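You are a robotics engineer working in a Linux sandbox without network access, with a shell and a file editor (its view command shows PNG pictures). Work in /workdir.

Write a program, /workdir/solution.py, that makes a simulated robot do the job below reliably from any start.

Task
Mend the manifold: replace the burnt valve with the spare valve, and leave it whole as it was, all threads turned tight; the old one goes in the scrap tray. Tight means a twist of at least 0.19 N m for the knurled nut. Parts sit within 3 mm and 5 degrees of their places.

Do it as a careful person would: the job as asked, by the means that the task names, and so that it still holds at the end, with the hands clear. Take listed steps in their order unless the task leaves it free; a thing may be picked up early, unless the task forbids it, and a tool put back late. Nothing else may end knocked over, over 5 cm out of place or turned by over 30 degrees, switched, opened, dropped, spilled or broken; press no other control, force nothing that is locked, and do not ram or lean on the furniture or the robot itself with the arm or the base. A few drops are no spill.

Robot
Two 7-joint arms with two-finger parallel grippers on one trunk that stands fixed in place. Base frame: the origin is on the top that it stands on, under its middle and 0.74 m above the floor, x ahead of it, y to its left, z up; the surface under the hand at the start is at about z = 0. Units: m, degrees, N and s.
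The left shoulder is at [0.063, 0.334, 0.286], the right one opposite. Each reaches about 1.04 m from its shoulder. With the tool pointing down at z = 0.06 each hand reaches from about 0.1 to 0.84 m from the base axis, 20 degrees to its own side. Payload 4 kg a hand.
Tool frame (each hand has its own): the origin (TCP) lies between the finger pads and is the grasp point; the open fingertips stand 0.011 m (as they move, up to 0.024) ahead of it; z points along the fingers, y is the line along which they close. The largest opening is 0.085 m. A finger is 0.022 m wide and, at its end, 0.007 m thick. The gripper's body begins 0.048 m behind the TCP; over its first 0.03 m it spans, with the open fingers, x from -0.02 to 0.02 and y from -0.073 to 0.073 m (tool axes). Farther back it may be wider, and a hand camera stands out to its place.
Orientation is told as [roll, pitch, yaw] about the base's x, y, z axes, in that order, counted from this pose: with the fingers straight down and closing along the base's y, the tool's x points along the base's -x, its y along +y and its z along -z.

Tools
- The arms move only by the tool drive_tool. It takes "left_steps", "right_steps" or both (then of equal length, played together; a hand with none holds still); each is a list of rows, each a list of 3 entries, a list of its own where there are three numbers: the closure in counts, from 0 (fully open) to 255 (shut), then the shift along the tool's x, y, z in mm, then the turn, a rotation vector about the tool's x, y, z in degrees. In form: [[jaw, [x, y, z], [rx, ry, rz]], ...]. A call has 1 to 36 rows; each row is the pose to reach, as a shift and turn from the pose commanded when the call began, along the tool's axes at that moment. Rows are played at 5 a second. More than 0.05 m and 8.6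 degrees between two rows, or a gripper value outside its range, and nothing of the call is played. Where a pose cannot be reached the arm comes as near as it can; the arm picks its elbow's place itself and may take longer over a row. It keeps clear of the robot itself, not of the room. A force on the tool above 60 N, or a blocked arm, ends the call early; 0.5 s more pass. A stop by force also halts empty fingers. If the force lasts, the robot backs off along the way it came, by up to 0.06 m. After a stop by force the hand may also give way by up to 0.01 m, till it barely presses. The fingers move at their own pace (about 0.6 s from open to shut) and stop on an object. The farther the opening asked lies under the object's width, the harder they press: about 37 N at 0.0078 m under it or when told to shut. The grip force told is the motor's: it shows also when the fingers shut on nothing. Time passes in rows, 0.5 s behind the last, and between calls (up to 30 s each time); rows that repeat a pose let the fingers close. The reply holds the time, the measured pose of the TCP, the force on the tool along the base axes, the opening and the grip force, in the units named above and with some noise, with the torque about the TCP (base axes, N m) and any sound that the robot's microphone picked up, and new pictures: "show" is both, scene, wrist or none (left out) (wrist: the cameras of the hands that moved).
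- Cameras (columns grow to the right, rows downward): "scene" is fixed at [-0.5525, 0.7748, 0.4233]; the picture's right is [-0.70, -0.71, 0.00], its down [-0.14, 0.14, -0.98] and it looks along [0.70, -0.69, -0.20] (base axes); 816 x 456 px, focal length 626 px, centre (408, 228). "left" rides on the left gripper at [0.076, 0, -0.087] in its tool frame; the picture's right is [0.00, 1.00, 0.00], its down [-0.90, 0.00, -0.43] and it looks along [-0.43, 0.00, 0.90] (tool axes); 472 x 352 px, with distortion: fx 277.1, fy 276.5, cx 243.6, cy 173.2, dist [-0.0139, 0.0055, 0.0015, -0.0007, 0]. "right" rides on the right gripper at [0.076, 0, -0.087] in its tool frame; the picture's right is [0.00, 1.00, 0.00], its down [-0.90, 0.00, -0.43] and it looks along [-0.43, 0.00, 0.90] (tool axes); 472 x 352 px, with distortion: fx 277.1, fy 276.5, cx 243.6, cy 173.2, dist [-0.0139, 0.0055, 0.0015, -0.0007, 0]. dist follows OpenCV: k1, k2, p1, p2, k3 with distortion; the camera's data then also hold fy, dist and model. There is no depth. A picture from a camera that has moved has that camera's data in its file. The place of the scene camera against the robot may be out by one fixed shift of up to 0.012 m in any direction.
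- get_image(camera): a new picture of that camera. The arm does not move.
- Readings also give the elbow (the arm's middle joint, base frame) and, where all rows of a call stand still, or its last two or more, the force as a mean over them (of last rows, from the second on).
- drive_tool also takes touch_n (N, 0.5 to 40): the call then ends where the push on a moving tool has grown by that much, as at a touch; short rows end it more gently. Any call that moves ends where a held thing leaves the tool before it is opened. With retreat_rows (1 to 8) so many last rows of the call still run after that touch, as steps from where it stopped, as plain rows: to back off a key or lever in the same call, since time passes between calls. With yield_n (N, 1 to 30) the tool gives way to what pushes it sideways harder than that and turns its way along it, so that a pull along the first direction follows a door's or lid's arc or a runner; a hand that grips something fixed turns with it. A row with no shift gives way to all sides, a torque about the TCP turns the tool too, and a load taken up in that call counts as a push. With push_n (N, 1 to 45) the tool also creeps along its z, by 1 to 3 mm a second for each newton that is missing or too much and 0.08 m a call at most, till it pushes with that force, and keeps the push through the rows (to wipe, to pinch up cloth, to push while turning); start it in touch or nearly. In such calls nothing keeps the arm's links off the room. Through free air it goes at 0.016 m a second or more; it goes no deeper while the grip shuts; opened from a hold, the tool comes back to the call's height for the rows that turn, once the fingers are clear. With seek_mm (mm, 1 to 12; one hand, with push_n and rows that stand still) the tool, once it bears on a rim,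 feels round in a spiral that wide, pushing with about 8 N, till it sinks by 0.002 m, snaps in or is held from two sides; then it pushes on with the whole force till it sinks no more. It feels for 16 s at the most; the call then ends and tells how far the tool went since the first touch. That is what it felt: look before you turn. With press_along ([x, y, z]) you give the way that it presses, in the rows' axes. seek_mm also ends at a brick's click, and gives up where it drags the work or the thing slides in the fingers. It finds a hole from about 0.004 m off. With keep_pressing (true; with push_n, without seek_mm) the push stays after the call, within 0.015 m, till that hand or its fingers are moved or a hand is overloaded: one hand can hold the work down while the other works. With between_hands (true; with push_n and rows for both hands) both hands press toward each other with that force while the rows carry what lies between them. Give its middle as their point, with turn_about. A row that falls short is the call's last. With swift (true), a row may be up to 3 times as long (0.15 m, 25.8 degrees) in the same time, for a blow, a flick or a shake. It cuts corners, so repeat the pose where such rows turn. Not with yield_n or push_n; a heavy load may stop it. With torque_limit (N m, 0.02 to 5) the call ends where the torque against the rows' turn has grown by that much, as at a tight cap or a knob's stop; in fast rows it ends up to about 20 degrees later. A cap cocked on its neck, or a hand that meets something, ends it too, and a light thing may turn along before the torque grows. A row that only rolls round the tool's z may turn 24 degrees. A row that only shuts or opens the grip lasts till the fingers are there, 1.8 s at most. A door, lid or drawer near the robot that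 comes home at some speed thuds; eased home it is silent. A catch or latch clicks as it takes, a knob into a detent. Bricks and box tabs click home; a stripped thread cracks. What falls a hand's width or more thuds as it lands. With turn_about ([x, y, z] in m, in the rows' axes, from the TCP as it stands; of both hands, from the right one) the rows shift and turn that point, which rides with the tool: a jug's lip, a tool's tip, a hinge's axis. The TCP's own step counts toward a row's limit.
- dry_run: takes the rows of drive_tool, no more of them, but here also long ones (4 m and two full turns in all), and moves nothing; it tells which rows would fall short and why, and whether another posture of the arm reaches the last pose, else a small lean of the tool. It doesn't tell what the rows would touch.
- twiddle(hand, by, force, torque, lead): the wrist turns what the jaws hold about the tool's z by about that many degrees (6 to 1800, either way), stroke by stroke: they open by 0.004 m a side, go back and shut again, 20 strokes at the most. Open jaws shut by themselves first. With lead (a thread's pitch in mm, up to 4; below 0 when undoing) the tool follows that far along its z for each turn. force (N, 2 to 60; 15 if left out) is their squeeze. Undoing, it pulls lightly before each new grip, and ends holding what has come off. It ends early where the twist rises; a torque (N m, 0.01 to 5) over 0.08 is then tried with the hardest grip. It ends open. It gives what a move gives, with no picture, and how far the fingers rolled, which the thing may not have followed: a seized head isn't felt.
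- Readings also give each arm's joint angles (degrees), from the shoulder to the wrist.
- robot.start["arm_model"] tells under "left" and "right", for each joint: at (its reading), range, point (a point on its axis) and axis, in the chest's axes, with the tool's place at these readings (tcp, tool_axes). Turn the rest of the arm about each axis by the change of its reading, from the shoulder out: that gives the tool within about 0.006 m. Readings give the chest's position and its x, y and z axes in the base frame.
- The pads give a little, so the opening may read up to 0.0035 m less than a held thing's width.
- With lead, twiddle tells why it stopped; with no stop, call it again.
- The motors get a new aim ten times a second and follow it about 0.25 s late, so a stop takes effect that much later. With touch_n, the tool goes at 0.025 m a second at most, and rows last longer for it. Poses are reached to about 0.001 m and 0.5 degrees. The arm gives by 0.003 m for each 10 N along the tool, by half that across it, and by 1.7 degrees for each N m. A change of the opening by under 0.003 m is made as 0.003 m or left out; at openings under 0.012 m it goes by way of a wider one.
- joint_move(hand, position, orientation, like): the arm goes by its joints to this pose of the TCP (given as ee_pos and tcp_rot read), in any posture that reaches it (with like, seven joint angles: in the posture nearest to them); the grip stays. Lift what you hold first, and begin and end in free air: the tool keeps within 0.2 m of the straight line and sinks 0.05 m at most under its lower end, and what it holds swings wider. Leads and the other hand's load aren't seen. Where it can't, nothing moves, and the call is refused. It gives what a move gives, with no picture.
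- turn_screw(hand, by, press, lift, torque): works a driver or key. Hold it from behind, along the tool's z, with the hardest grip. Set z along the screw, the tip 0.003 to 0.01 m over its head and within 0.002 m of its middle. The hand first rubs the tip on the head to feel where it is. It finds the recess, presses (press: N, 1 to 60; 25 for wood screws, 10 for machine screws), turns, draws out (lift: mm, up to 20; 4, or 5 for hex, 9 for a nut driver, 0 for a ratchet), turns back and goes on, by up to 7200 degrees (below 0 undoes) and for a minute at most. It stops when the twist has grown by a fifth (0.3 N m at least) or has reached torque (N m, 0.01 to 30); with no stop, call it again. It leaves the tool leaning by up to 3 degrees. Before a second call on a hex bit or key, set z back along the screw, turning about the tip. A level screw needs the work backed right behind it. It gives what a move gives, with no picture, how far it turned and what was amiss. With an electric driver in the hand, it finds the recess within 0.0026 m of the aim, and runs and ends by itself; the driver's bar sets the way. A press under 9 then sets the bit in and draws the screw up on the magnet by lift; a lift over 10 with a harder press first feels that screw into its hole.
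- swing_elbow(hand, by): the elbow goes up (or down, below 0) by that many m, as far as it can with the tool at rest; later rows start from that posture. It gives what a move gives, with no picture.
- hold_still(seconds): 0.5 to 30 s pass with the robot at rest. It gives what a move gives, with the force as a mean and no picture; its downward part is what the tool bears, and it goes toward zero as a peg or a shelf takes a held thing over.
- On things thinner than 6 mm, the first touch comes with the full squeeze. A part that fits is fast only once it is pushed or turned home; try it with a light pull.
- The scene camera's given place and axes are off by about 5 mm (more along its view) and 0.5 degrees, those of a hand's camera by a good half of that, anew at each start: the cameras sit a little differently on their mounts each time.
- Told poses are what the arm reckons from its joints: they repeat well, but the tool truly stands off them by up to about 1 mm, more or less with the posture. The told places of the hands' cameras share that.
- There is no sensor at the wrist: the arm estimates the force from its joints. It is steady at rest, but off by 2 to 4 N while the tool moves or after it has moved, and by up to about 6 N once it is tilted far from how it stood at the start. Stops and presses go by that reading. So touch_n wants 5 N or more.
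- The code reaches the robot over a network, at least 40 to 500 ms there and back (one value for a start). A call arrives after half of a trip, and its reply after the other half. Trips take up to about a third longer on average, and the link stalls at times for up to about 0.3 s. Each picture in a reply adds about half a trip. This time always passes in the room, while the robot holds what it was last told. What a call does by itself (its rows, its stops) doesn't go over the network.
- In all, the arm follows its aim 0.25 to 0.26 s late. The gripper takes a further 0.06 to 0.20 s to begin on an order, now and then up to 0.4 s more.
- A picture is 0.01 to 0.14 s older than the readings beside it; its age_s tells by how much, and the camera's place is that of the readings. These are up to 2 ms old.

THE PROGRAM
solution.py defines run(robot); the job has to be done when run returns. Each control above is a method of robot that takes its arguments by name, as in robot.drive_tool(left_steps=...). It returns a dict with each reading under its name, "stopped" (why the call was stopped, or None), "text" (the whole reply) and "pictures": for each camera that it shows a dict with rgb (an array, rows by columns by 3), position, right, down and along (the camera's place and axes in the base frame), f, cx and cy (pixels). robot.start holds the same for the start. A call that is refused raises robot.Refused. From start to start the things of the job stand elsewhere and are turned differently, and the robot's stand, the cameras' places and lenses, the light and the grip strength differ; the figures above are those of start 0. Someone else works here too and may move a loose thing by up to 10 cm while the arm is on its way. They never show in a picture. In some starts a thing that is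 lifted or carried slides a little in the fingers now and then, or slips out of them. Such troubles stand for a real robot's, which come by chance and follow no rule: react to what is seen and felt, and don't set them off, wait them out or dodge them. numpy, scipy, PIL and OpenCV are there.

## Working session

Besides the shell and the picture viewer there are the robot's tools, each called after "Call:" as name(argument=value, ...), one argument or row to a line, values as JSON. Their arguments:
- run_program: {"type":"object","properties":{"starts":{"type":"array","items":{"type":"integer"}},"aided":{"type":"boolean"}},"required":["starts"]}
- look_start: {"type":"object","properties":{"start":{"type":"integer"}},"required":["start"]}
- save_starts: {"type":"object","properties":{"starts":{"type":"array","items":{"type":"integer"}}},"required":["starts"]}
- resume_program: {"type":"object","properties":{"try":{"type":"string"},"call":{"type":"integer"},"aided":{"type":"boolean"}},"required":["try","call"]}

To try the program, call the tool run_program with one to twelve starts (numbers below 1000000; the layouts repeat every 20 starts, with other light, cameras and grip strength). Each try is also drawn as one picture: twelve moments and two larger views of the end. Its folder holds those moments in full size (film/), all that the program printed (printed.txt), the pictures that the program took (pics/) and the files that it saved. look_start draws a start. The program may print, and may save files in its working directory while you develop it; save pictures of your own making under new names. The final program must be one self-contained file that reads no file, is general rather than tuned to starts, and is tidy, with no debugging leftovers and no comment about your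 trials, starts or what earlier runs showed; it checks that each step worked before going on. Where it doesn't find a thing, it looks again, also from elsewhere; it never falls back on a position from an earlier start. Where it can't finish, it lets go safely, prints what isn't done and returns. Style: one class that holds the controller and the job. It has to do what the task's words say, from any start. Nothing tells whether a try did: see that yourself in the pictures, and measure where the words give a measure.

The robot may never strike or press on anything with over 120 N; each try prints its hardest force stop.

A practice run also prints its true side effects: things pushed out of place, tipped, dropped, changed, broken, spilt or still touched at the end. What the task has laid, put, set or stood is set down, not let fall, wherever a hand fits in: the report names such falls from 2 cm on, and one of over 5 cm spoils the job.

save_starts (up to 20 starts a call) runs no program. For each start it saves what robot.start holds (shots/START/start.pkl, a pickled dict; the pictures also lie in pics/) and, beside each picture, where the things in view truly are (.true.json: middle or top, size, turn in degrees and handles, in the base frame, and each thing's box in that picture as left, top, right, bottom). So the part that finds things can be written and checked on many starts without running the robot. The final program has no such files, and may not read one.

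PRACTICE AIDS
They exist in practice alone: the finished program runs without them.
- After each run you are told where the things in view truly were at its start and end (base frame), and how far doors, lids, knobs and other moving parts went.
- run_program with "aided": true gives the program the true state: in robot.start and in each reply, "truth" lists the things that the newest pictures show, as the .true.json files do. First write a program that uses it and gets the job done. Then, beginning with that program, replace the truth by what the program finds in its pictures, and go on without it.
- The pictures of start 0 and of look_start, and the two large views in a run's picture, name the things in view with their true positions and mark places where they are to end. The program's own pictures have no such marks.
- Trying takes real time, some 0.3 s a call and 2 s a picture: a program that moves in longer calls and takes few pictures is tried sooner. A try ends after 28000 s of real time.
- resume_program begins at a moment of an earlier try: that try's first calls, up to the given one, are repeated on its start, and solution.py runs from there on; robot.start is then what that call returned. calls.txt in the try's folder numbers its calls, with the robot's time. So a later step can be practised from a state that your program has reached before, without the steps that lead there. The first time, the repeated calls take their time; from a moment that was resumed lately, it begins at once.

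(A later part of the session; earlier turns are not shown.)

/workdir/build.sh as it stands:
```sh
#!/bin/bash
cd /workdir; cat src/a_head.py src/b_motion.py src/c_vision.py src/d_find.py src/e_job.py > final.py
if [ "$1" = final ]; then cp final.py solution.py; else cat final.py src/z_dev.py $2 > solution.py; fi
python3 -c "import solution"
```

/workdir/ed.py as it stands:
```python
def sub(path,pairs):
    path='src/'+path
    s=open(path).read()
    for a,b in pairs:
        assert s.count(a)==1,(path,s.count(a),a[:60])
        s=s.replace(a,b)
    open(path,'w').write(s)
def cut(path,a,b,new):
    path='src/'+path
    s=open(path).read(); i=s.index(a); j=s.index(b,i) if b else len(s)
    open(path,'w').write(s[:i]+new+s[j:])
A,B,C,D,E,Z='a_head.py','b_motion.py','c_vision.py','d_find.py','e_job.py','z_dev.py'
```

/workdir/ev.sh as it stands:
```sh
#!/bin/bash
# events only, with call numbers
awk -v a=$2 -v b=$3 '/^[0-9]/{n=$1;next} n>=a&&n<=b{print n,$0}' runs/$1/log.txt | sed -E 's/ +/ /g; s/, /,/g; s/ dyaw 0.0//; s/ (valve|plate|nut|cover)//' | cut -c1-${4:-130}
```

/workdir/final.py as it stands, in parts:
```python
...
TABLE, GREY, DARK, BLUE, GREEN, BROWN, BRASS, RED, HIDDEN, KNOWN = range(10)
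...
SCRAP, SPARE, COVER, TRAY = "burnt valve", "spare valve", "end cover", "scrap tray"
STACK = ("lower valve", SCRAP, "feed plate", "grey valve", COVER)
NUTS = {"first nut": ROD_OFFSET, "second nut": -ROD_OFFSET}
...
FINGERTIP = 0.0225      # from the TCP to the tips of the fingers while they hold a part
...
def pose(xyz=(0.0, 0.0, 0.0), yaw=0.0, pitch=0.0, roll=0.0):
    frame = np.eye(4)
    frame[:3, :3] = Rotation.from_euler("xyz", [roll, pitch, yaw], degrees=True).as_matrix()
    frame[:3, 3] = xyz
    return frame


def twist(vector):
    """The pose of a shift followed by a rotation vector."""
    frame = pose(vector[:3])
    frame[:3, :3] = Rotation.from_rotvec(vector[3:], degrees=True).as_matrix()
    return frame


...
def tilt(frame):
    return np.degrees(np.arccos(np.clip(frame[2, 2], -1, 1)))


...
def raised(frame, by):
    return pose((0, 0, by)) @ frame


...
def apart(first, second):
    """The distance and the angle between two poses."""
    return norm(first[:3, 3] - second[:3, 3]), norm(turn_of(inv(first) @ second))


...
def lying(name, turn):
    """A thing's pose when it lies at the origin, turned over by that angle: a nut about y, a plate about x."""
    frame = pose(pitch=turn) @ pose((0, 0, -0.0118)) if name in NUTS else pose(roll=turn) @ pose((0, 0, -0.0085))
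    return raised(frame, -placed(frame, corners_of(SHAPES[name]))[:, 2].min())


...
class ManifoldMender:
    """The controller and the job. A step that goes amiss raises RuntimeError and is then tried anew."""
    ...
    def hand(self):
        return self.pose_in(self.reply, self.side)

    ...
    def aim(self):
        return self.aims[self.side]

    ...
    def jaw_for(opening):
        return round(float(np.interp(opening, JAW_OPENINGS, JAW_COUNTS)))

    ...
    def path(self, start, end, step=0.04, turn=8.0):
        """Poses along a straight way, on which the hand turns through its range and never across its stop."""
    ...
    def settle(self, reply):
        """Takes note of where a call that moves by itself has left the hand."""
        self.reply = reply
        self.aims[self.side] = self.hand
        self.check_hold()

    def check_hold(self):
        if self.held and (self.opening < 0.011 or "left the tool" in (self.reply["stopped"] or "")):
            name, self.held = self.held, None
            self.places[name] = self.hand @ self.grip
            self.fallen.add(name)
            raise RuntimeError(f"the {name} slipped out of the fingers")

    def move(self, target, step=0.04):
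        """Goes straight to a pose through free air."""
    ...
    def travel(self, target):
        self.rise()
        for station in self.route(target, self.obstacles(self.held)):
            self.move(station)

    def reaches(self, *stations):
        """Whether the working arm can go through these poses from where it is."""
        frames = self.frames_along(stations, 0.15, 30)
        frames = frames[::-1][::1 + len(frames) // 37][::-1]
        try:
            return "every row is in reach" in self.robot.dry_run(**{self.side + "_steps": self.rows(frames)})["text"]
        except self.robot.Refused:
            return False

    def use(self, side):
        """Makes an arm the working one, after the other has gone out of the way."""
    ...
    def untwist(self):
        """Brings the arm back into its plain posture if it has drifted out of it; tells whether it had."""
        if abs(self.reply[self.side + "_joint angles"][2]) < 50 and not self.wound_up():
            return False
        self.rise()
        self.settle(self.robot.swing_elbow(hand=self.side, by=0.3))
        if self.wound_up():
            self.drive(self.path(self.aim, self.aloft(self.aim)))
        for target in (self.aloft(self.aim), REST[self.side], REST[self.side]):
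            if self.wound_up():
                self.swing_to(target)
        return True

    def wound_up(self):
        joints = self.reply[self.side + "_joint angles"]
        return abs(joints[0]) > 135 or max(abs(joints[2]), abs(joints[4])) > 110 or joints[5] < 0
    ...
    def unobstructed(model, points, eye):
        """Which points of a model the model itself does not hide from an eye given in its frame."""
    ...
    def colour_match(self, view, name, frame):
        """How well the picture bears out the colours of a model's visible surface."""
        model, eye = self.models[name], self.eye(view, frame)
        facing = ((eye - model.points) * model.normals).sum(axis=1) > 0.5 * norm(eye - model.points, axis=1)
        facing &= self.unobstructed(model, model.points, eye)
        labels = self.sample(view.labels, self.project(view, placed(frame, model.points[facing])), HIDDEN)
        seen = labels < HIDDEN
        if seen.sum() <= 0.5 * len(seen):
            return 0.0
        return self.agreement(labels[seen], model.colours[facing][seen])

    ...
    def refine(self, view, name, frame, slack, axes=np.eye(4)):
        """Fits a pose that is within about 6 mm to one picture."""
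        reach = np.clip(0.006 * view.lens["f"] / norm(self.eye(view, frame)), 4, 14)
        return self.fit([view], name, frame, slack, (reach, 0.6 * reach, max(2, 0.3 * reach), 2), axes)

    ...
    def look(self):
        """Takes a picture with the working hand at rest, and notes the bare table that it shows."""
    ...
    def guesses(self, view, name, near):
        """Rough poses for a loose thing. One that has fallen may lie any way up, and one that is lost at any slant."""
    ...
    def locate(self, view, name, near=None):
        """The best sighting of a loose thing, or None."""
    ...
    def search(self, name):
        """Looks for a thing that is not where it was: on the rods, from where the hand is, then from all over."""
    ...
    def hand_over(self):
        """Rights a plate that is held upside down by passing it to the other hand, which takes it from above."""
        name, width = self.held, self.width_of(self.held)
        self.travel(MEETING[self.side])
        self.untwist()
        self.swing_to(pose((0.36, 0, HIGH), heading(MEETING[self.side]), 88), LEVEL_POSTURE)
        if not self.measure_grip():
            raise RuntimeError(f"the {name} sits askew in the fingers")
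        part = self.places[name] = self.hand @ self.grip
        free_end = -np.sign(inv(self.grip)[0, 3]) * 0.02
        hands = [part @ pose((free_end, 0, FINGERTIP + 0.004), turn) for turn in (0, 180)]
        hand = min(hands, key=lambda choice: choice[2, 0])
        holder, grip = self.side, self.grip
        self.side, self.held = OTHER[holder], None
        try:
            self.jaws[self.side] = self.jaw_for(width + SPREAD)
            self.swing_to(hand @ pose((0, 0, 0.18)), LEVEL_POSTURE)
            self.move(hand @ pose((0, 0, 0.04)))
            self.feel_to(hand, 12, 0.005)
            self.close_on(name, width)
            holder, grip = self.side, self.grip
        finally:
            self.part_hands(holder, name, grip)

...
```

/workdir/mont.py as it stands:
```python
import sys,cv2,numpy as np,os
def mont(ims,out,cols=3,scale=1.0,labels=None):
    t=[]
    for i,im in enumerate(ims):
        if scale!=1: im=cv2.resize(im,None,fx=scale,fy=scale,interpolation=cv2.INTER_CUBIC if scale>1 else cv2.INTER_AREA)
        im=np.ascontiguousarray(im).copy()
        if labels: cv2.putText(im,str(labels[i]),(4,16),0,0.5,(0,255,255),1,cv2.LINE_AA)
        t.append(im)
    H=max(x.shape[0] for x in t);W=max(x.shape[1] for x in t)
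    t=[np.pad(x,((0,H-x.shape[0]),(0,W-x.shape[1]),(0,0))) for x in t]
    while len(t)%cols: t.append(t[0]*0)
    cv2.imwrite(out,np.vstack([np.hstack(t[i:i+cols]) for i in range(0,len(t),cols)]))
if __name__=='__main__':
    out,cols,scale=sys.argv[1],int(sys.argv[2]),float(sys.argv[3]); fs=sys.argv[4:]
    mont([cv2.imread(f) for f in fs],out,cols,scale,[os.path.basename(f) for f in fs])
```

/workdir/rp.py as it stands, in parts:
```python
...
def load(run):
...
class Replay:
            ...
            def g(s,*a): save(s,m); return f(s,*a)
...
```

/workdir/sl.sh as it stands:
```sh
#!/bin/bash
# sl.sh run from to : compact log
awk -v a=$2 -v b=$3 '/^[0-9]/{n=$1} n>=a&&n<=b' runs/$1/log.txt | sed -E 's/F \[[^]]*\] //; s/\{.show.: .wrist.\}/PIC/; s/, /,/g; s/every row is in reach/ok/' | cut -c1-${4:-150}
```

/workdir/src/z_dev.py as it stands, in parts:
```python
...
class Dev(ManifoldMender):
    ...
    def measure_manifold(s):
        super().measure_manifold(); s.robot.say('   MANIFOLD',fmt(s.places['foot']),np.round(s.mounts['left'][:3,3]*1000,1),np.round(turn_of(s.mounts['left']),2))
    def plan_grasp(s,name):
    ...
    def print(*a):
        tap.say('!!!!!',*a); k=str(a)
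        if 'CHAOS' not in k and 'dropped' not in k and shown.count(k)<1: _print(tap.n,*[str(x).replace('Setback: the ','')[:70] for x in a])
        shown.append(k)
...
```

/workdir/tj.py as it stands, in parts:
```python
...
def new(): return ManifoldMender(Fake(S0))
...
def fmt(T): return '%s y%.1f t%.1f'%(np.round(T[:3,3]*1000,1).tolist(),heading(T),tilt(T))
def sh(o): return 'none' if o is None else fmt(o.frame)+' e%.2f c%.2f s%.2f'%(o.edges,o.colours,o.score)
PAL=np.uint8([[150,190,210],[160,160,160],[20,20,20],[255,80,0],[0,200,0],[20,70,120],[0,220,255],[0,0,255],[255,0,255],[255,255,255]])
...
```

Call:
run_program(
  starts=[40,45,48,50,53,55,56,59],
  aided=true,
)

```text
start 40: the program ran to its end; ended at 4622 s after 1361 calls; force stops 0; side effects: valve nut on the floor; picture: runs/032_start40/film.png
truly, at the start (base frame, m): grey valve middle [0.24, -0.161, 0.037], turned -90.0 degrees; spare valve middle [0.219, -0.52, 0.009], turned -152.0 degrees; feed plate middle [0.24, -0.144, 0.07], turned -90.0 degrees; grey valve middle [0.24, -0.161, 0.087], turned -90.0 degrees; end cover middle [0.24, -0.15, 0.104], turned -90.0 degrees; knurled nut middle [0.24, -0.122, 0.12], turned -90.0 degrees; knurled nut middle [0.24, -0.178, 0.12], turned -90.0 degrees; burnt valve middle [0.24, -0.161, 0.053], turned -90.0 degrees; scrap tray top [0.27, 0.1, 0.004], turned -90.0 degrees; valve leaflet middle [0.561, 0.025, 0.133], turned -97.0 degrees; scrap tray middle [0.27, 0.1, 0.015], turned -90.0 degrees
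truly, at the end (base frame, m): grey valve middle [0.24, -0.161, 0.037], turned -90.0 degrees; spare valve middle [0.24, -0.161, 0.054], turned -90.0 degrees; feed plate middle [0.24, -0.144, 0.071], turned -90.0 degrees; grey valve middle [0.239, -0.16, 0.088], turned -90.0 degrees; end cover middle [0.24, -0.151, 0.104], turned -90.0 degrees; knurled nut middle [0.095, -0.111, 0.009], turned 100.0 degrees; burnt valve middle [0.27, 0.101, 0.013], turned 90.0 degrees; scrap tray top [0.27, 0.1, 0.004], turned -90.0 degrees; valve leaflet middle [0.561, 0.025, 0.133], turned -97.0 degrees; scrap tray middle [0.27, 0.1, 0.015], turned -90.0 degrees
445 first nut was not found.
620 first nut does not lie still.
1361 Not done: screwing on the first nut, screwing on the second nut.

start 45: the program ran to its end; ended at 1354 s after 588 calls; force stops 0; side effects: none; picture: runs/032_start45/film.png
truly, at the start (base frame, m): grey valve middle [0.24, -0.061, 0.037], turned -90.0 degrees; spare valve middle [0.123, -0.183, 0.009], turned 129.0 degrees; feed plate middle [0.24, -0.044, 0.07], turned -90.0 degrees; grey valve middle [0.24, -0.061, 0.087], turned -90.0 degrees; end cover middle [0.24, -0.05, 0.104], turned -90.0 degrees; knurled nut middle [0.24, -0.022, 0.12], turned -90.0 degrees; knurled nut middle [0.24, -0.078, 0.12], turned -90.0 degrees; burnt valve middle [0.24, -0.061, 0.053], turned -90.0 degrees; valve leaflet middle [0.498, 0.047, 0.133], turned -72.0 degrees; scrap tray middle [0.27, 0.2, 0.015], turned -90.0 degrees
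truly, at the end (base frame, m): grey valve middle [0.241, -0.061, 0.037], turned -90.0 degrees; spare valve middle [0.24, -0.061, 0.053], turned -90.0 degrees; feed plate middle [0.24, -0.044, 0.07], turned -90.0 degrees; grey valve middle [0.24, -0.061, 0.087], turned -90.0 degrees; end cover middle [0.24, -0.049, 0.104], turned -91.0 degrees; knurled nut middle [0.24, -0.022, 0.12], turned -54.0 degrees; knurled nut middle [0.24, -0.078, 0.12], turned -119.0 degrees; burnt valve middle [0.272, 0.198, 0.013], turned -90.0 degrees; scrap tray top [0.27, 0.2, 0.004], turned -90.0 degrees; valve leaflet middle [0.512, 0.006, 0.133], turned -74.0 degrees; scrap tray middle [0.27, 0.2, 0.015], turned -90.0 degrees
161 burnt valve slipped out of the fingers.
588 The manifold is mended.

start 48: the program ran to its end; ended at 4244 s after 941 calls; force stops 0; side effects: valve nut on the floor; picture: runs/032_start48/film.png
truly, at the start (base frame, m): grey valve middle [0.24, -0.16, 0.037], turned -90.0 degrees; spare valve middle [0.243, -0.471, 0.009], turned 86.0 degrees; feed plate middle [0.24, -0.144, 0.07], turned -90.0 degrees; grey valve middle [0.24, -0.161, 0.087], turned -90.0 degrees; end cover middle [0.24, -0.15, 0.104], turned -90.0 degrees; knurled nut middle [0.24, -0.122, 0.12], turned -90.0 degrees; knurled nut middle [0.24, -0.178, 0.12], turned -90.0 degrees; burnt valve middle [0.24, -0.16, 0.053], turned -90.0 degrees; scrap tray top [0.27, 0.1, 0.004], turned -90.0 degrees; valve leaflet middle [0.609, -0.201, 0.133], turned -91.0 degrees; scrap tray middle [0.27, 0.1, 0.015], turned -90.0 degrees
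truly, at the end (base frame, m): grey valve middle [0.24, -0.161, 0.037], turned -90.0 degrees; spare valve middle [0.24, -0.161, 0.054], turned -90.0 degrees; feed plate middle [0.24, -0.145, 0.071], turned -90.0 degrees; grey valve middle [0.24, -0.161, 0.088], turned -90.0 degrees; end cover middle [0.24, -0.15, 0.104], turned -90.0 degrees; knurled nut middle [0.369, -0.033, 0.009], turned -143.0 degrees; burnt valve middle [0.27, 0.099, 0.013], turned -90.0 degrees; scrap tray top [0.27, 0.1, 0.004], turned -90.0 degrees; scrap tray middle [0.27, 0.1, 0.015], turned -90.0 degrees; valve leaflet middle [0.609, -0.201, 0.133], turned -91.0 degrees
46 spare valve slipped out of the fingers.
141 first nut was not found.
184 second nut slipped out of the fingers.
441 first nut does not lie still.
941 Not done: screwing on the first nut, screwing on the second nut.

start 50: the program ran to its end; ended at 1218 s after 516 calls; force stops 0; side effects: none; picture: runs/032_start50/film.png
truly, at the start (base frame, m): grey valve middle [0.24, -0.16, 0.037], turned -90.0 degrees; spare valve middle [0.304, -0.355, 0.009], turned 105.0 degrees; feed plate middle [0.24, -0.144, 0.07], turned -90.0 degrees; grey valve middle [0.24, -0.161, 0.087], turned -90.0 degrees; end cover middle [0.24, -0.15, 0.104], turned -90.0 degrees; knurled nut middle [0.24, -0.122, 0.12], turned -90.0 degrees; knurled nut middle [0.24, -0.178, 0.12], turned -90.0 degrees; burnt valve middle [0.24, -0.16, 0.053], turned -90.0 degrees; scrap tray top [0.27, 0.1, 0.004], turned -90.0 degrees; valve leaflet middle [0.602, -0.208, 0.133], turned -101.0 degrees; scrap tray middle [0.27, 0.1, 0.015], turned -90.0 degrees
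truly, at the end (base frame, m): grey valve middle [0.239, -0.161, 0.037], turned -90.0 degrees; spare valve middle [0.24, -0.16, 0.053], turned -91.0 degrees; feed plate middle [0.24, -0.145, 0.07], turned -90.0 degrees; grey valve middle [0.24, -0.161, 0.087], turned -90.0 degrees; end cover middle [0.24, -0.151, 0.104], turned -90.0 degrees; knurled nut middle [0.24, -0.122, 0.12], turned 81.0 degrees; knurled nut middle [0.24, -0.178, 0.12], turned -102.0 degrees; burnt valve middle [0.27, 0.099, 0.013], turned 90.0 degrees; scrap tray top [0.27, 0.1, 0.004], turned -90.0 degrees; scrap tray middle [0.27, 0.1, 0.015], turned -90.0 degrees; valve leaflet middle [0.602, -0.208, 0.133], turned -101.0 degrees
516 The manifold is mended.

start 53: the program ran to its end; ended at 3150 s after 622 calls; force stops 0; side effects: valve high was dropped, not set down; valve new was dropped, not set down; valve end was dropped, not set down; picture: runs/032_start53/film.png
truly, at the start (base frame, m): grey valve middle [0.24, -0.06, 0.037], turned -90.0 degrees; spare valve middle [0.092, -0.169, 0.009], turned 18.0 degrees; feed plate middle [0.24, -0.044, 0.07], turned -90.0 degrees; grey valve middle [0.24, -0.061, 0.087], turned -90.0 degrees; end cover middle [0.24, -0.05, 0.104], turned -90.0 degrees; knurled nut middle [0.24, -0.022, 0.12], turned -90.0 degrees; knurled nut middle [0.24, -0.078, 0.12], turned -90.0 degrees; burnt valve middle [0.24, -0.06, 0.053], turned -90.0 degrees; scrap tray top [0.27, 0.2, 0.004], turned -90.0 degrees; valve leaflet middle [0.549, 0.057, 0.133], turned -91.0 degrees; scrap tray middle [0.27, 0.2, 0.015], turned -90.0 degrees
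truly, at the end (base frame, m): grey valve middle [0.24, -0.061, 0.037], turned -89.0 degrees; spare valve middle [0.24, -0.061, 0.054], turned -89.0 degrees; feed plate middle [0.241, -0.044, 0.071], turned -90.0 degrees; grey valve middle [0.182, -0.046, 0.026], turned -75.0 degrees; end cover middle [0.161, -0.068, 0.008], turned -73.0 degrees; knurled nut middle [0.348, -0.243, 0.009], turned 132.0 degrees; knurled nut middle [0.212, -0.238, 0.013], turned 99.0 degrees; burnt valve middle [0.27, 0.199, 0.013], turned -90.0 degrees; scrap tray top [0.27, 0.2, 0.004], turned -90.0 degrees
115 Setback: something is in the way under the grey valve.
298 grey valve was not found.
622 Not done: fitting the grey valve, fitting the end cover, screwing on t

start 55: the program ran to its end; ended at 1375 s after 592 calls; force stops 0; side effects: none; picture: runs/032_start55/film.png
truly, at the start (base frame, m): grey valve middle [0.19, -0.161, 0.037], turned -90.0 degrees; spare valve middle [0.306, -0.323, 0.009], turned -135.0 degrees; feed plate middle [0.19, -0.144, 0.07], turned -90.0 degrees; grey valve middle [0.19, -0.161, 0.087], turned -90.0 degrees; end cover middle [0.19, -0.15, 0.104], turned -90.0 degrees; knurled nut middle [0.19, -0.122, 0.12], turned -90.0 degrees; knurled nut middle [0.19, -0.178, 0.12], turned -90.0 degrees; burnt valve middle [0.19, -0.161, 0.053], turned -90.0 degrees; scrap tray top [0.22, 0.1, 0.004], turned -90.0 degrees; valve leaflet middle [0.562, -0.159, 0.133], turned -86.0 degrees
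truly, at the end (base frame, m): grey valve middle [0.19, -0.161, 0.037], turned -90.0 degrees; spare valve middle [0.19, -0.161, 0.053], turned -90.0 degrees; feed plate middle [0.19, -0.145, 0.07], turned -90.0 degrees; grey valve middle [0.19, -0.161, 0.087], turned -89.0 degrees; end cover middle [0.19, -0.151, 0.104], turned -90.0 degrees; knurled nut middle [0.19, -0.122, 0.12], turned 111.0 degrees; knurled nut middle [0.19, -0.178, 0.12], turned 84.0 degrees; burnt valve middle [0.22, 0.099, 0.013], turned -90.0 degrees; scrap tray top [0.22, 0.1, 0.004], turned -90.0 degrees; scrap tray middle [0.22, 0.1, 0.015], turned -90.0 degrees; valve leaflet middle [0.562, -0.159, 0.133], turned -86.0 degrees
592 The manifold is mended.

start 56: the program ran to its end; ended at 2711 s after 527 calls; force stops 0; side effects: none; picture: runs/032_start56/film.png
truly, at the start (base frame, m): grey valve middle [0.24, -0.061, 0.037], turned -90.0 degrees; spare valve middle [0.163, -0.295, 0.009], turned -70.0 degrees; feed plate middle [0.24, -0.044, 0.07], turned -90.0 degrees; grey valve middle [0.24, -0.061, 0.087], turned -90.0 degrees; end cover middle [0.24, -0.05, 0.104], turned -90.0 degrees; knurled nut middle [0.24, -0.022, 0.12], turned -90.0 degrees; knurled nut middle [0.24, -0.078, 0.12], turned -90.0 degrees; burnt valve middle [0.24, -0.061, 0.053], turned -90.0 degrees; scrap tray top [0.27, 0.2, 0.004], turned -90.0 degrees; valve leaflet middle [0.625, -0.102, 0.133], turned -81.0 degrees; scrap tray middle [0.27, 0.2, 0.015], turned -90.0 degrees
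truly, at the end (base frame, m): grey valve middle [0.24, -0.061, 0.037], turned -90.0 degrees; spare valve middle [0.396, -0.141, 0.009], turned -90.0 degrees; feed plate middle [0.24, -0.044, 0.071], turned -90.0 degrees; grey valve middle [0.24, -0.061, 0.088], turned -90.0 degrees; end cover middle [0.151, -0.054, 0.021], turned -104.0 degrees; knurled nut middle [0.38, 0.028, 0.009], turned 133.0 degrees; knurled nut middle [0.252, -0.276, 0.009], turned 135.0 degrees; burnt valve middle [0.24, -0.061, 0.054], turned -90.0 degrees; scrap tray top [0.27, 0.2, 0.004], turned -90.0 degrees
171 end cover was not found.
527 Not done: taking off the end cover, taking off the grey valve, taking

start 59: the program ran to its end; ended at 1047 s after 425 calls; force stops 0; side effects: none; picture: runs/032_start59/film.png
truly, at the start (base frame, m): grey valve middle [0.24, -0.16, 0.037], turned -90.0 degrees; spare valve middle [0.211, -0.301, 0.009], turned -19.0 degrees; feed plate middle [0.24, -0.144, 0.07], turned -90.0 degrees; grey valve middle [0.24, -0.161, 0.087], turned -90.0 degrees; end cover middle [0.24, -0.15, 0.104], turned -90.0 degrees; knurled nut middle [0.24, -0.122, 0.12], turned -90.0 degrees; knurled nut middle [0.24, -0.178, 0.12], turned -90.0 degrees; burnt valve middle [0.24, -0.16, 0.053], turned -90.0 degrees; scrap tray top [0.27, 0.1, 0.004], turned -90.0 degrees; valve leaflet middle [0.538, -0.219, 0.133], turned -97.0 degrees; scrap tray middle [0.27, 0.1, 0.015], turned -90.0 degrees
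truly, at the end (base frame, m): grey valve middle [0.24, -0.161, 0.037], turned -90.0 degrees; spare valve middle [0.24, -0.161, 0.053], turned -90.0 degrees; feed plate middle [0.24, -0.144, 0.07], turned -90.0 degrees; grey valve middle [0.239, -0.161, 0.087], turned -90.0 degrees; end cover middle [0.239, -0.15, 0.104], turned -90.0 degrees; knurled nut middle [0.24, -0.122, 0.12], turned -118.0 degrees; knurled nut middle [0.24, -0.178, 0.12], turned -114.0 degrees; burnt valve middle [0.27, 0.1, 0.013], turned -90.0 degrees; scrap tray top [0.27, 0.1, 0.004], turned -90.0 degrees; valve leaflet middle [0.538, -0.219, 0.133], turned -97.0 degrees; scrap tray middle [0.27, 0.1, 0.015], turned -90.0 degrees
425 The manifold is mended.
```

```bash
cd /workdir && for s in 45 53 56; do echo $s; grep -h CHAOS runs/032_start$s/log.txt | cut -c13-120; done; python3 - <<'EOF'
import pickle
for s in (45,):
    L=pickle.load(open(f'/workdir/runs/032_start{s}/calls.pkl','rb')); last=None
    for i,(n,k,r) in enumerate(L):
        if isinstance(r,dict) and r.get('pictures'):
            t=[(t['centre'],t['yaw']) for t in r['truth'] if t['name']=='valve leaflet']
            if t and t!=last: print(i,t); last=t
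EOF
./ev.sh 032_start53 95 125 130 | uniq | head -16;  ./ev.sh 032_start53 262 300 130 | uniq | head
```

```text
45
end cover [4.0, -2.0, 142.0] -> [([12.0, -82.0, 8.0], 8, 180)]
feed plate [-0.0, -1.0, 150.0] -> [([6.0, 1.0, 71.0], 0, 0)]
spare valve [-2.0, 2.0, 134.0] -> [([-11.0, 1.0, 54.0], 0, 0)]
first nut [30.0, -0.0, 140.0] -> [([104.0, -1.0, 9.0], 169, 180), ([-177.0, -108.0, 9.0], -136, 0)]
second nut [-28.0, 4.0, 133.0] -> [([28.0, 1.0, 120.0], 36, 0), ([-28.0, 0.0, 126.0], 11, 0)]
53
second nut [-26.0, -3.0, 142.0] -> [([-194.0, -107.0, 9.0], -138, 0), ([-60.0, 54.0, 14.0], -14, 100)]
end cover [-2.0, 1.0, 135.0] -> [([-17.0, 73.0, 12.0], 11, 168)]
feed plate [-0.0, -1.0, 137.0] -> [([6.0, 0.0, 71.0], 0, 0)]
burnt valve [-3.0, -1.0, 145.0] -> [([-11.0, 0.0, 54.0], 0, 0)]
spare valve [1.0, -0.0, 150.0] -> [([-11.0, 0.0, 54.0], 1, 0)]
grey valve [1.0, 1.0, 144.0] -> [([-11.0, 0.0, 37.0], 1, 0), ([4.0, 58.0, 26.0], 15, 107)]
56
end cover [1.0, 3.0, 134.0] -> [([-5.0, 89.0, 21.0], -14, 90)]
0 [([0.498, 0.047, 0.133], -72.0)]
390 [([0.512, 0.006, 0.133], -74.0)]
98 RODS end none n34 e0.73 c0.97 
99 LOC end [169.0,-65.7,3.0] y101.0 t12.4 e0.90 c1.00 ERR [0.3,0.8,-0.7] ttilt 168
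99 ===== take_off grey
101 RODS grey [0.1,-0.1,0.1] y0.5 t0.0 n16 e0.93 c0.98 ERR [0.6,0.9,-0.4] dyaw -0.3 ttilt 0
106 GRIP grey [1.0,-0.8,-26.6] y0.3 t0.1 n1 e0.99 c0.96 ERR [0.6,0.9,0.2] dyaw 0.4 ttilt 0
107 SPOT grey [236.0,-242.0,0.0] y90.2 t0.0
110 GRIP grey [0.9,-0.8,-26.1] y0.3 t0.1 n1 e0.99 c0.99 ERR [0.3,0.9,-0.3] dyaw -0.0 ttilt 0
115 !!!!! Setback: something is in the way under the grey.
117 SPOT grey [268.0,-274.0,0.0] y90.2 t0.0
121 GRIP grey [0.8,-0.7,-26.3] y0.2 t0.2 n1 e0.97 c0.99 ERR [0.1,0.4,0.3] ttilt 0
262 RODS grey none n40 e0.77 c0.34 
263 LOC grey none
264 LOC grey none
267 LOC grey none
270 LOC grey none
273 LOC grey none
277 LOC grey none
281 LOC grey none
284 LOC grey none
290 LOC grey none
```

```bash
cd /workdir && ./sl.sh 032_start45 381 391 150 | cut -c1-140; python3 - <<'EOF'
import sys; sys.path.insert(0,'/workdir')
from rp import load
import cv2,numpy as np
ims=[]
for run,n in (('032_start53',262),('032_start56',None)):
    L=load(run)
    if n is None:
        n=next(int(a.split()[0]) for a,b in zip(open(f'runs/{run}/log.txt').read().split('\n'),open(f'runs/{run}/log.txt').read().split('\n')[1:]) if 'RODS end cover none' in b)
    print(n); ims.append(L[n][2]['pictures']['left']['rgb'][...,::-1])
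cv2.imwrite('v/g.png',np.hstack(ims))
EOF
```

```text
381 drive l 1 784.2 [0.1516,-0.0167,0.1804] [0.0,60.2,59.9] o 0.0426 q [-19,61,-74,141,-27,5,112] PIC  
   LOC first nut [76.2,-147.4,16.9] y-0.0 t180.0 e0.81 c0.97 ERR [1.2,-0.4,-0.6] dyaw 0.0 ttilt 180
382 drive l 5 787.8 [0.1021,-0.1013,0.0452] [0.1,60.0,59.7] o 0.0426 q [4,91,-64,137,-17,-25,118]   
383 drive l 1 788.6 [0.1023,-0.1015,0.0451] [0.1,59.9,59.8] o 0.0426 q [4,91,-64,137,-17,-25,118] PIC  
   LOC first nut [76.1,-147.1,16.9] y-0.0 t180.0 e0.91 c1.00 ERR [1.1,-0.1,-0.6] dyaw 0.0 ttilt 180
384 drive l 1 791.8 [0.0985,-0.1166,0.0367] [-1.0,59.7,59.0] o 0.0426 q [6,93,-64,135,-16,-27,117]   {'the left forearm leant on something,u
385 drive l 1 792.6 [0.0889,-0.1158,0.034] [1.0,60.0,60.3] o 0.0426 q [7,94,-64,135,-16,-28,117]   {'the left forearm leant on something,up 
386 drive l 1 793.4 [0.0943,-0.1165,0.0354] [0.0,60.1,59.4] o 0.0426 q [6,93,-64,135,-16,-27,117]   
387 drive l 5 795.0 [0.0837,-0.1352,0.0231] [0.1,60.1,59.5] o 0.0426 q [10,96,-64,132,-15,-28,116] {'touch_n': 12}  
388 drive l 1 796.8 [0.0837,-0.135,0.0233] [0.1,60.1,59.5] o 0.0262 q [10,96,-64,133,-14,-28,116]   
389 drive l 14 800.3 [0.1532,-0.0171,0.1797] [0.1,60.1,59.5] o 0.0262 q [-19,61,-74,140,-24,6,108]   
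390 drive l 1 801.1 [0.1534,-0.017,0.1794] [0.1,60.1,59.5] o 0.0262 q [-19,62,-74,140,-24,6,109] PIC  
   GRIP first nut [-1.7,-0.5,-16.8] y-0.1 t115.9 n27 e0.73 c0.44 ERR [0.3,-0.0,-1.0] dyaw 0.0 ttilt 180
391 dry left ok
   SPOT first nut [370.0,424.2,13.4] y-120.5 t90.0
262
127
```

View /workdir/v/g.png

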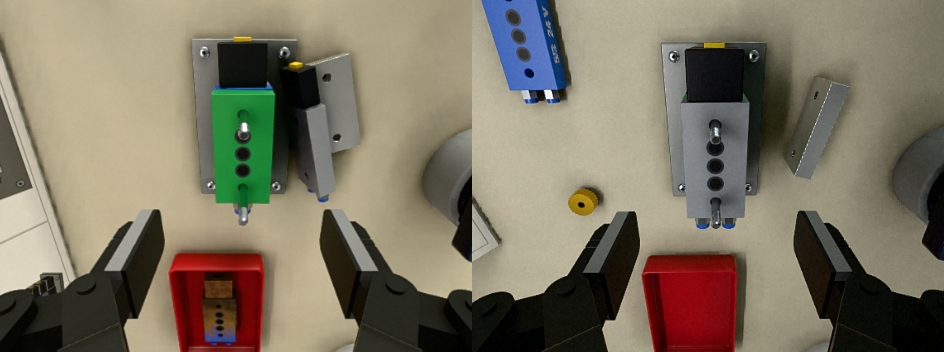

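```bash
cd /workdir && grep -c "leant" runs/0[12-3]*/log.txt | grep -v ":0"; grep -h "leant" runs/032_start45/log.txt | cut -c100-300; python3 - <<'EOF'
import pickle,glob,numpy as np
for f in sorted(glob.glob('/workdir/runs/0[23]*/calls.pkl')):
    L=pickle.load(open(f,'rb')); lo=[]
    for i,(n,k,r) in enumerate(L):
        if isinstance(r,dict) and 'left_elbow' in r and i>6:
            for s in ('left','right'):
                if r[s+'_elbow'][2]<0.36: lo.append((r[s+'_elbow'][2],i,s,r[s+'_elbow'],r[s+'_ee_pos'],r[s+'_tcp_rot'][1:],[round(q) for q in r[s+'_joint angles']]))
    if lo and min(lo)[0]<0.33: print(f.split('/')[3],len(lo),*[np.round(x,2).tolist() if isinstance(x,list) else x for x in min(lo)[1:]])
EOF
```

```text
runs/017_start22/log.txt:3
runs/032_start45/log.txt:2
3, -64, 135, -16, -27, 117]   {'the left forearm leant on something, up to 22 N': ''}
 -64, 135, -16, -28, 117]   {'the left forearm leant on something, up to 27 N': ''}
020_start54 5 410 left [0.46, 0.46, 0.25] [0.4, -0.11, 0.02] [60.0, 89.6] [-17, 96, -71, 114, -48, -18, 148]
020_start58 5 398 left [0.48, 0.27, 0.28] [0.1, -0.13, 0.02] [60.0, 59.8] [9, 92, -61, 132, -8, -25, 109]
020_start75 13 339 left [0.48, 0.36, 0.27] [0.34, -0.18, 0.02] [58.5, 89.5] [-2, 93, -69, 117, 157, 29, -66]
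021_start58 12 369 left [0.44, 0.15, 0.23] [0.04, -0.24, 0.02] [60.0, 59.8] [26, 98, -72, 119, 156, 32, -61]
021_start61 6 344 left [0.42, 0.54, 0.24] [0.37, -0.03, 0.02] [59.8, 90.0] [-29, 97, -70, 126, -46, -21, 150]
021_start69 7 416 left [0.48, 0.39, 0.27] [0.33, -0.14, 0.02] [56.6, 89.3] [-6, 93, -69, 122, 154, 31, -62]
021_start71 9 614 left [0.48, 0.32, 0.26] [0.38, -0.24, 0.02] [60.0, 89.4] [3, 94, -72, 104, -32, -22, 124]
021_start75 15 349 right [0.15, -0.74, 0.26] [0.36, -0.22, 0.38] [83.8, 94.4] [101, -95, 75, 124, 2, 45, 75]
030_start141 8 396 right [0.2, -0.68, 0.1] [0.36, -0.22, 0.37] [80.8, 92.9] [110, -117, 55, 125, 32, 52, 42]
031_start126 12 482 left [0.08, -0.09, 0.29] [0.37, 0.39, 0.02] [68.0, -118.6] [89, 89, 48, 137, 27, 7, -152]
031_start141 13 665 left [0.48, 0.35, 0.26] [0.36, -0.19, 0.02] [60.0, 89.8] [-2, 94, -70, 114, -23, -26, 116]
031_start142 7 449 left [0.47, 0.41, 0.26] [0.35, -0.13, 0.02] [58.5, 89.5] [-10, 94, -69, 122, 155, 28, -60]
032_start45 14 503 left [0.47, 0.28, 0.23] [0.08, -0.13, 0.02] [65.1, 59.1] [7, 99, -61, 132, -1, -26, 109]
032_start50 13 389 left [0.45, 0.48, 0.25] [0.4, -0.04, 0.02] [67.3, 59.2] [-20, 95, -68, 89, 16, 45, 100]
```

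```bash
cd /workdir && python3 - <<'EOF'
import pickle
S=pickle.load(open('shots/0/start.pkl','rb'))
m=S['arm_model']['left']; print([j['range'] for j in (m['joints'] if 'joints' in m else m.values()) if isinstance(j,dict) and 'range' in j])
EOF
grep -E "^(37[6-9]|38[0-9]) " runs/032_start45/calls.txt | tr '\n' ';'; cat final.py > solution.py; cat >> solution.py <<'EOF'

def run(robot):
    m=ManifoldMender(robot); m.jaws['left']=m.jaw_for(0.0426)
    def show(t):
        r=m.reply; print(t,np.round(r['left_ee_pos'],3),np.round(r['left_elbow'],2),[round(q) for q in r['left_joint angles']],r['stopped'],[k for k in r if 'leant' in k])
    show('start')
    top=m.aim.copy(); hand=pose((0.0837,-0.1352,0.0231),59.8,60)
    m.settle(robot.swing_elbow(hand='left',by=0.3)); show('swung')
    m.move(hand@pose((0,0,0.045))); show('pre')
    m.settle(robot.swing_elbow(hand='left',by=0.3)); show('swung')
    m.move(hand@pose((0,0,0.01))); show('near')
    m.move(top); show('top')
EOF
```

```text
[]
376 777.5 s drive_tool;377 780.6 s swing_elbow;378 780.8 s dry_run;379 783.4 s drive_tool;380 784.2 s drive_tool;381 787.8 s drive_tool;382 788.6 s drive_tool;383 791.8 s drive_tool;384 792.6 s drive_tool;385 793.4 s drive_tool;386 795.0 s drive_tool;387 796.8 s drive_tool;388 800.3 s drive_tool;389 801.1 s drive_tool;
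```

Call:
resume_program(
  try="032_start45",
  call=381,
)

```text
start 45: the program ran to its end; ended at 791 s after 5 calls; force stops 0; side effects: none; picture: runs/033_start45/film.png
truly, at the start (base frame, m): grey valve middle [0.24, -0.061, 0.037], turned -90.0 degrees; spare valve middle [0.123, -0.183, 0.009], turned 129.0 degrees; feed plate middle [0.24, -0.044, 0.07], turned -90.0 degrees; grey valve middle [0.24, -0.061, 0.087], turned -90.0 degrees; end cover middle [0.24, -0.05, 0.104], turned -90.0 degrees; knurled nut middle [0.24, -0.022, 0.12], turned -90.0 degrees; knurled nut middle [0.24, -0.078, 0.12], turned -90.0 degrees; burnt valve middle [0.24, -0.061, 0.053], turned -90.0 degrees; valve leaflet middle [0.498, 0.047, 0.133], turned -72.0 degrees; scrap tray middle [0.27, 0.2, 0.015], turned -90.0 degrees
truly, at the end (base frame, m): grey valve middle [0.241, -0.061, 0.037], turned -90.0 degrees; spare valve middle [0.24, -0.061, 0.054], turned -90.0 degrees; grey valve middle [0.24, -0.061, 0.088], turned -90.0 degrees; knurled nut middle [0.238, 0.074, 0.011], turned 127.0 degrees; knurled nut middle [0.347, -0.228, 0.009], turned 134.0 degrees; burnt valve middle [0.272, 0.198, 0.013], turned -90.0 degrees; scrap tray middle [0.27, 0.2, 0.015], turned -90.0 degrees; valve leaflet middle [0.498, 0.047, 0.133], turned -72.0 degrees
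start [ 0.102 -0.101  0.059] [0.48 0.3  0.32] [5, 86, -63, 138, -9, -24, 106] None []
swung [ 0.103 -0.102  0.06 ] [0.31 0.09 0.52] [45, 57, -5, 139, 64, -62, 18] None []
pre [ 0.103 -0.101  0.046] [0.32 0.08 0.5 ] [44, 60, -4, 138, 63, -63, 20] None []
swung [ 0.103 -0.101  0.046] [0.32 0.08 0.5 ] [44, 60, -4, 138, 63, -63, 20] None []
near [ 0.088 -0.128  0.028] [0.31 0.05 0.48] [49, 62, -6, 135, 58, -63, 20] None []
top [ 0.103 -0.101  0.059] [0.32 0.09 0.52] [44, 57, -5, 139, 63, -62, 19] None []
```

```bash
cd /workdir && ./sl.sh 030_start141 252 266 140 | cut -c1-135; ./sl.sh 030_start141 390 399 140 | cut -c1-135; cat > t5.py <<'EOF'
exec(open('tj.py').read())
from rp import load
L=load('032_start56'); v=new(); name='end cover'; v.fallen.add(name)
for i in range(1,135):
    r=L[i][2]
    if not(isinstance(r,dict) and r['pictures']) or 40<i<127: continue
    side=list(r['pictures'])[0]; v.side=side; v.reply=r; v.drive=lambda *a,**k:None
    w=v.look()
    if i<127: continue
    near=pose((0.151,-0.054,0))
    gs=v.guesses(w,name,near); print(i,len(gs))
    for g in gs:
        o=v.refine(w,name,g,(0.006,0.006,0,0,0,8)); print('  ',fmt(g),'->',sh(o))
    T=pose((0.151,-0.054,0),76)@lying(name,90)
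    o=v.refine(w,name,T,(0.006,0.006,0,0,0,8)); print(' true',sh(o))
    cv2.imwrite('v/g.png',np.hstack([w.lens['rgb'][...,::-1],PAL[w.labels]])); break
EOF
python3 t5.py
```

```text
252 drive l 1 573.5 [0.3302,0.0997,0.3604] [0.2,-0.1,89.8] o 0.042 q [65,6,28,91,-3,84,53]   
253 joint l 0 580.4 [0.3602,0.0003,0.3602] [-1.5,88.0,88.5] o 0.042 q [19,27,20,133,-94,96,158]   
254 drive l 1 581.4 [0.3601,0.0003,0.3601] [-1.2,88.0,88.8] o 0.042 q [19,27,20,133,-94,96,158] PIC  
   GRIP feed plate [-22.2,0.3,-18.3] y-179.9 t163.2 n1 e0.96 c0.93 ERR [-0.3,0.1,0.2] dyaw 179.9 ttilt 108
255 joint_move REFUSED it found no way there; nothing moved
256 drive r 30 587.6 [0.3216,-0.4008,0.3473] [-0.1,57.0,-175.3] o 0.058 q [26,-55,28,145,32,30,-11]   
257 drive r 7 588.5 [0.3222,-0.4003,0.3471] [-0.8,57.3,-175.3] o 0.0584 q [27,-56,28,145,33,30,-12]   
258 drive r 18 589.9 [0.322,-0.399,0.3473] [-0.2,57.5,-174.3] o 0.058 q [37,-60,26,145,45,38,-28]   
259 drive r 17 591.2 [0.3229,-0.3976,0.3479] [-0.2,58.1,-173.8] o 0.058 q [48,-64,22,145,54,47,-41]   
260 drive r 1 592.1 [0.3229,-0.3976,0.348] [-0.2,58.1,-173.8] o 0.058 q [48,-64,22,145,54,47,-41]   
261 drive r 6 594.1 [0.1703,-0.4151,0.4434] [-0.2,58.3,-173.7] o 0.0584 q [39,-77,-1,121,27,83,-23]   
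262 joint r 0 599.0 [0.28,-0.6004,0.3604] [0.0,0.2,90.0] o 0.0584 q [-44,5,8,92,0,83,-38]   
263 joint l 0 605.8 [0.3295,0.0998,0.3601] [0.1,-0.1,89.9] o 0.042 q [39,6,-2,90,0,84,50]   
!!!!! Setback: the hand did not get where it was sent.
264 dry left ok
   SPOT feed plate [268.0,-226.0,17.7] y-89.7 t180.0
265 drive l 8 609.5 [0.2684,-0.1557,0.1803] [-0.2,16.8,90.6] o 0.042 q [56,28,-8,98,-5,39,30]   
266 drive l 3 610.8 [0.2697,-0.2,0.0698] [-0.2,16.8,90.5] o 0.042 q [60,42,-8,97,-4,26,28]   
390 drive l 1 858.3 [0.4244,-0.1827,0.1798] [-0.1,0.1,95.5] o 0.042 q [50,51,-13,52,10,78,25] PIC  
   GRIP grey valve [-20.1,0.1,-10.1] y-179.6 t176.1 n1 e0.98 c0.89 ERR [0.3,0.4,0.6] dyaw 179.9 ttilt 176
391 drive l 9 861.9 [0.3307,0.1,0.3595] [-0.2,0.1,89.8] o 0.042 q [26,6,-16,90,2,83,48]   
392 joint l 0 869.5 [0.3597,0.0002,0.3606] [7.3,88.1,97.4] o 0.042 q [19,27,20,133,-94,96,158]   
393 drive l 1 870.5 [0.3598,-0.0003,0.3601] [8.3,88.1,98.3] o 0.042 q [19,27,20,133,-94,96,158] PIC  
   GRIP grey valve [-21.1,-0.0,-11.7] y-179.7 t172.5 n1 e0.96 c0.90 ERR [-0.0,0.2,0.8] dyaw 177.9 ttilt 99
394 joint_move REFUSED it found no way there; nothing moved
395 drive r 30 877.8 [0.3481,-0.2741,0.3655] [-5.5,85.1,-121.2] o 0.0575 q [86,-100,52,138,39,41,23]   
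396 drive r 5 879.5 [0.3592,-0.2197,0.3663] [-177.1,80.8,92.9] o 0.0571 q [110,-117,55,125,32,52,42]   
397 drive r 4 881.0 [0.3599,-0.0816,0.3894] [-177.5,81.1,92.5] o 0.0571 q [125,-102,67,134,46,20,32]   
398 drive r 8 883.4 [0.3604,-0.042,0.3957] [-177.3,81.0,92.6] o 0.0571 q [130,-96,72,135,49,9,30] {'touch_n': 12}  
399 drive r 1 885.2 [0.3603,-0.0423,0.3957] [-179.7,80.6,90.2] o 0.042 q [130,-96,72,135,50,9,31]   
127 12
   [240.0, 2.0, 0.0] y-0.0 t0.0 -> [239.7, 2.0, 0.0] y4.0 t0.0 e0.28 c0.93 s0.60
   [240.0, 2.0, 0.0] y180.0 t0.0 -> [239.7, 2.0, 0.0] y-176.0 t0.0 e0.28 c0.93 s0.60
   [32.0, -6.0, 0.0] y-100.0 t0.0 -> [31.2, -7.4, 0.0] y-103.3 t0.0 e0.22 c0.58 s0.20
   [240.0, 2.0, 15.6] y-180.0 t180.0 -> [239.7, 2.0, 15.6] y-176.0 t180.0 e0.28 c0.93 s0.60
   [240.0, 2.0, 15.6] y-0.0 t180.0 -> [239.7, 2.0, 15.6] y4.0 t180.0 e0.28 c0.93 s0.60
   [32.0, -6.0, 15.6] y80.0 t180.0 -> [31.1, -7.4, 15.6] y76.7 t180.0 e0.21 c0.58 s0.19
   [56.5, -18.0, 21.0] y-90.0 t90.0 -> [53.8, -15.2, 21.0] y-88.3 t90.0 e0.17 c0.68 s0.22
   [39.5, -18.0, 21.0] y90.0 t90.0 -> [35.2, -20.0, 21.0] y85.1 t90.0 e0.21 c0.69 s0.32
   [144.0, -47.1, 21.0] y70.0 t90.0 -> [142.8, -52.4, 21.0] y76.2 t90.0 e0.91 c1.00 s1.62
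   [56.5, -18.0, 21.0] y90.0 t90.0 -> [53.8, -15.2, 21.0] y91.7 t90.0 e0.17 c0.68 s0.22
   [39.5, -18.0, 21.0] y-90.0 t90.0 -> [35.2, -20.0, 21.0] y-94.9 t90.0 e0.21 c0.69 s0.32
   [144.0, -47.1, 21.0] y-110.0 t90.0 -> [142.8, -52.4, 21.0] y-103.8 t90.0 e0.91 c1.00 s1.62
 true [142.8, -52.4, 21.0] y76.2 t90.0 e0.91 c1.00 s1.62
```

View /workdir/v/g.png

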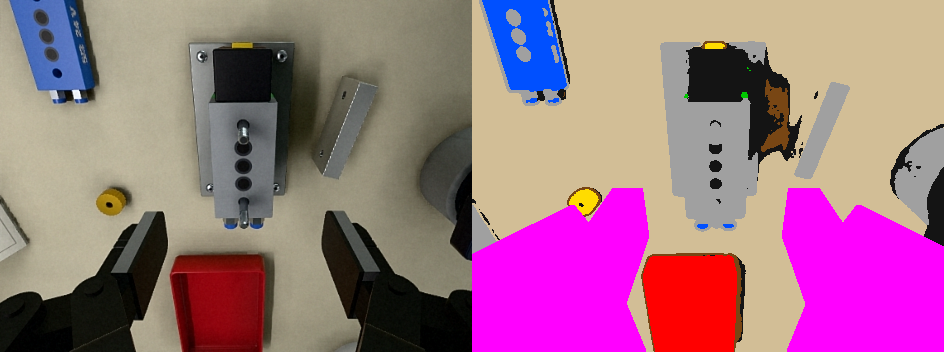

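```bash
cd /workdir && cat > e5.py <<'EOF'
exec(open('ed.py').read())
sub(C,[('''        """How well the picture bears out the colours of a model's visible surface."""
''','''        """How well the picture bears out the colours of a model's visible surface, but for its mirroring sides."""
'''),
('''        facing &= self.unobstructed(model, model.points, eye)
''','''        facing &= self.unobstructed(model, model.points, eye)
        facing &= (model.colours != GREY) | (model.normals @ frame[2, :3] > 0.5)
''')])
sub(B,[('''            self.move(station)

''','''            self.move(station)
        if tilt(target) > 20:
            self.raise_elbow()

    def raise_elbow(self):
        """Keeps the arm's links over the table's things, towards which they sink behind a leaning hand."""
        aim = self.aim
        self.settle(self.robot.swing_elbow(hand=self.side, by=0.3))
        if apart(self.hand, aim)[0] > 0.003:
            self.move(aim)

'''),
('''        self.settle(self.robot.swing_elbow(hand=self.side, by=0.3))
        if self.wound_up():''','''        self.raise_elbow()
        if self.wound_up():''')])
sub(B,[('''        aim = self.aim
        self.settle(self.robot.swing_elbow(hand=self.side, by=0.3))
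        if apart(self.hand, aim)[0] > 0.003:
            self.move(aim)
''','''        self.settle(self.robot.swing_elbow(hand=self.side, by=0.3))
''')])
sub(E,[('''        part = self.places[name] = self.hand @ self.grip
        free_end = -np.sign(inv(self.grip)[0, 3]) * 0.02
        hands = [part @ pose((free_end, 0, FINGERTIP + 0.004), turn) for turn in (0, 180)]
        hand = min(hands, key=lambda choice: choice[2, 0])
''','''        self.places[name] = self.hand @ self.grip
        free_end = self.grip @ pose((-np.sign(inv(self.grip)[0, 3]) * 0.02, 0, 0.004))
        hand = self.hand @ pose(free_end[:3, 3], roll=180) @ pose((0, 0, FINGERTIP))
''')])
EOF
python3 e5.py; ./build.sh; awk 'length>120' final.py; cat > t5.py <<'EOF'
exec(open('tj.py').read())
from rp import load
for run,name,at,lo,hi,near in (('032_start56','end cover',None,127,150,(0.151,-0.054,0)),('032_start53','grey valve',None,262,285,(0.182,-0.046,0))):
    L=load(run); v=new(); v.fallen.add(name)
    import re
    m=[l for l in open(f'runs/{run}/log.txt') if 'MANIFOLD' in l][0]
    a=[np.array(x.replace(',',' ').split(),float) for x in re.findall(r'\[([^\]]*)\]',m)]
    v.mounts['left']=twist(np.r_[a[1]/1000,a[2]]); v.places['foot']=foot=pose(a[0]/1000,float(re.search(r' y(-?[\d.]+)',m)[1]))
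    v.places['lower valve']=raised(foot,0.028)
    if name!='end cover': v.places['end cover']=pose((0.161,-0.068,0),107); v.places['feed plate']=raised(foot,0.062); v.lost.add(name)
    for i in range(1,hi):
        r=L[i][2]
        if not(isinstance(r,dict) and r['pictures']) or 40<i<lo: continue
        side=list(r['pictures'])[0]; v.side=side; v.reply=r; v.drive=lambda *a,**k:None
        w=v.look()
        if i>=lo: print(run,i,sh(v.locate(w,name)))
EOF
python3 t5.py
```

```text
032_start56 127 [142.9, -51.0, 21.0] y76.1 t90.0 e0.90 c1.00 s1.60
032_start56 128 [142.9, -51.0, 21.0] y76.1 t90.0 e0.90 c1.00 s1.59
032_start56 131 none
032_start56 133 [158.4, -55.4, 21.0] y-104.1 t90.0 e0.93 c1.00 s1.44
032_start56 135 none
032_start56 136 none
032_start56 139 none
032_start56 142 none
032_start56 145 none
032_start56 149 none
032_start53 262 none
032_start53 263 none
032_start53 264 none
032_start53 267 none
032_start53 270 none
032_start53 273 none
032_start53 277 none
032_start53 281 none
032_start53 284 none
```

```bash
cd /workdir && for r in runs/0[12]*/; do [ -f $r/log.txt ] || continue; grep -q CHAOS $r/log.txt && continue; awk -v r=$r '/=====/{step=$2" "$3} /slipped out/{s=1; n=0; printf "%s %s:",r,step; next} s&&/^   (LOC|RODS)/&&!/none/{print substr($0,3,62); s=0} END{if(s)print "-"}' $r/log.txt; done | sed 's/runs.//' | grep -E "RODS|scrap" | cut -c1-120 | tail -20
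```

```text
013_start30/ scrap burnt: RODS burnt valve [-0.6, -0.3, 0.1] y0.1 t0.7 n14 e0.92 c0.90 
013_start30/ scrap burnt: RODS burnt valve [-0.2, -0.1, 0.4] y-1.1 t0.5 n14 e0.88 c0.90
014_start33/ take_off feed: RODS feed plate [-0.3, -0.3, 0.0] y1.0 t0.2 n11 e0.94 c0.87 E
020_start58/ take_off end: RODS end cover [2.5, -0.3, -1.2] y-0.7 t2.7 n10 e0.81 c1.00 E
```

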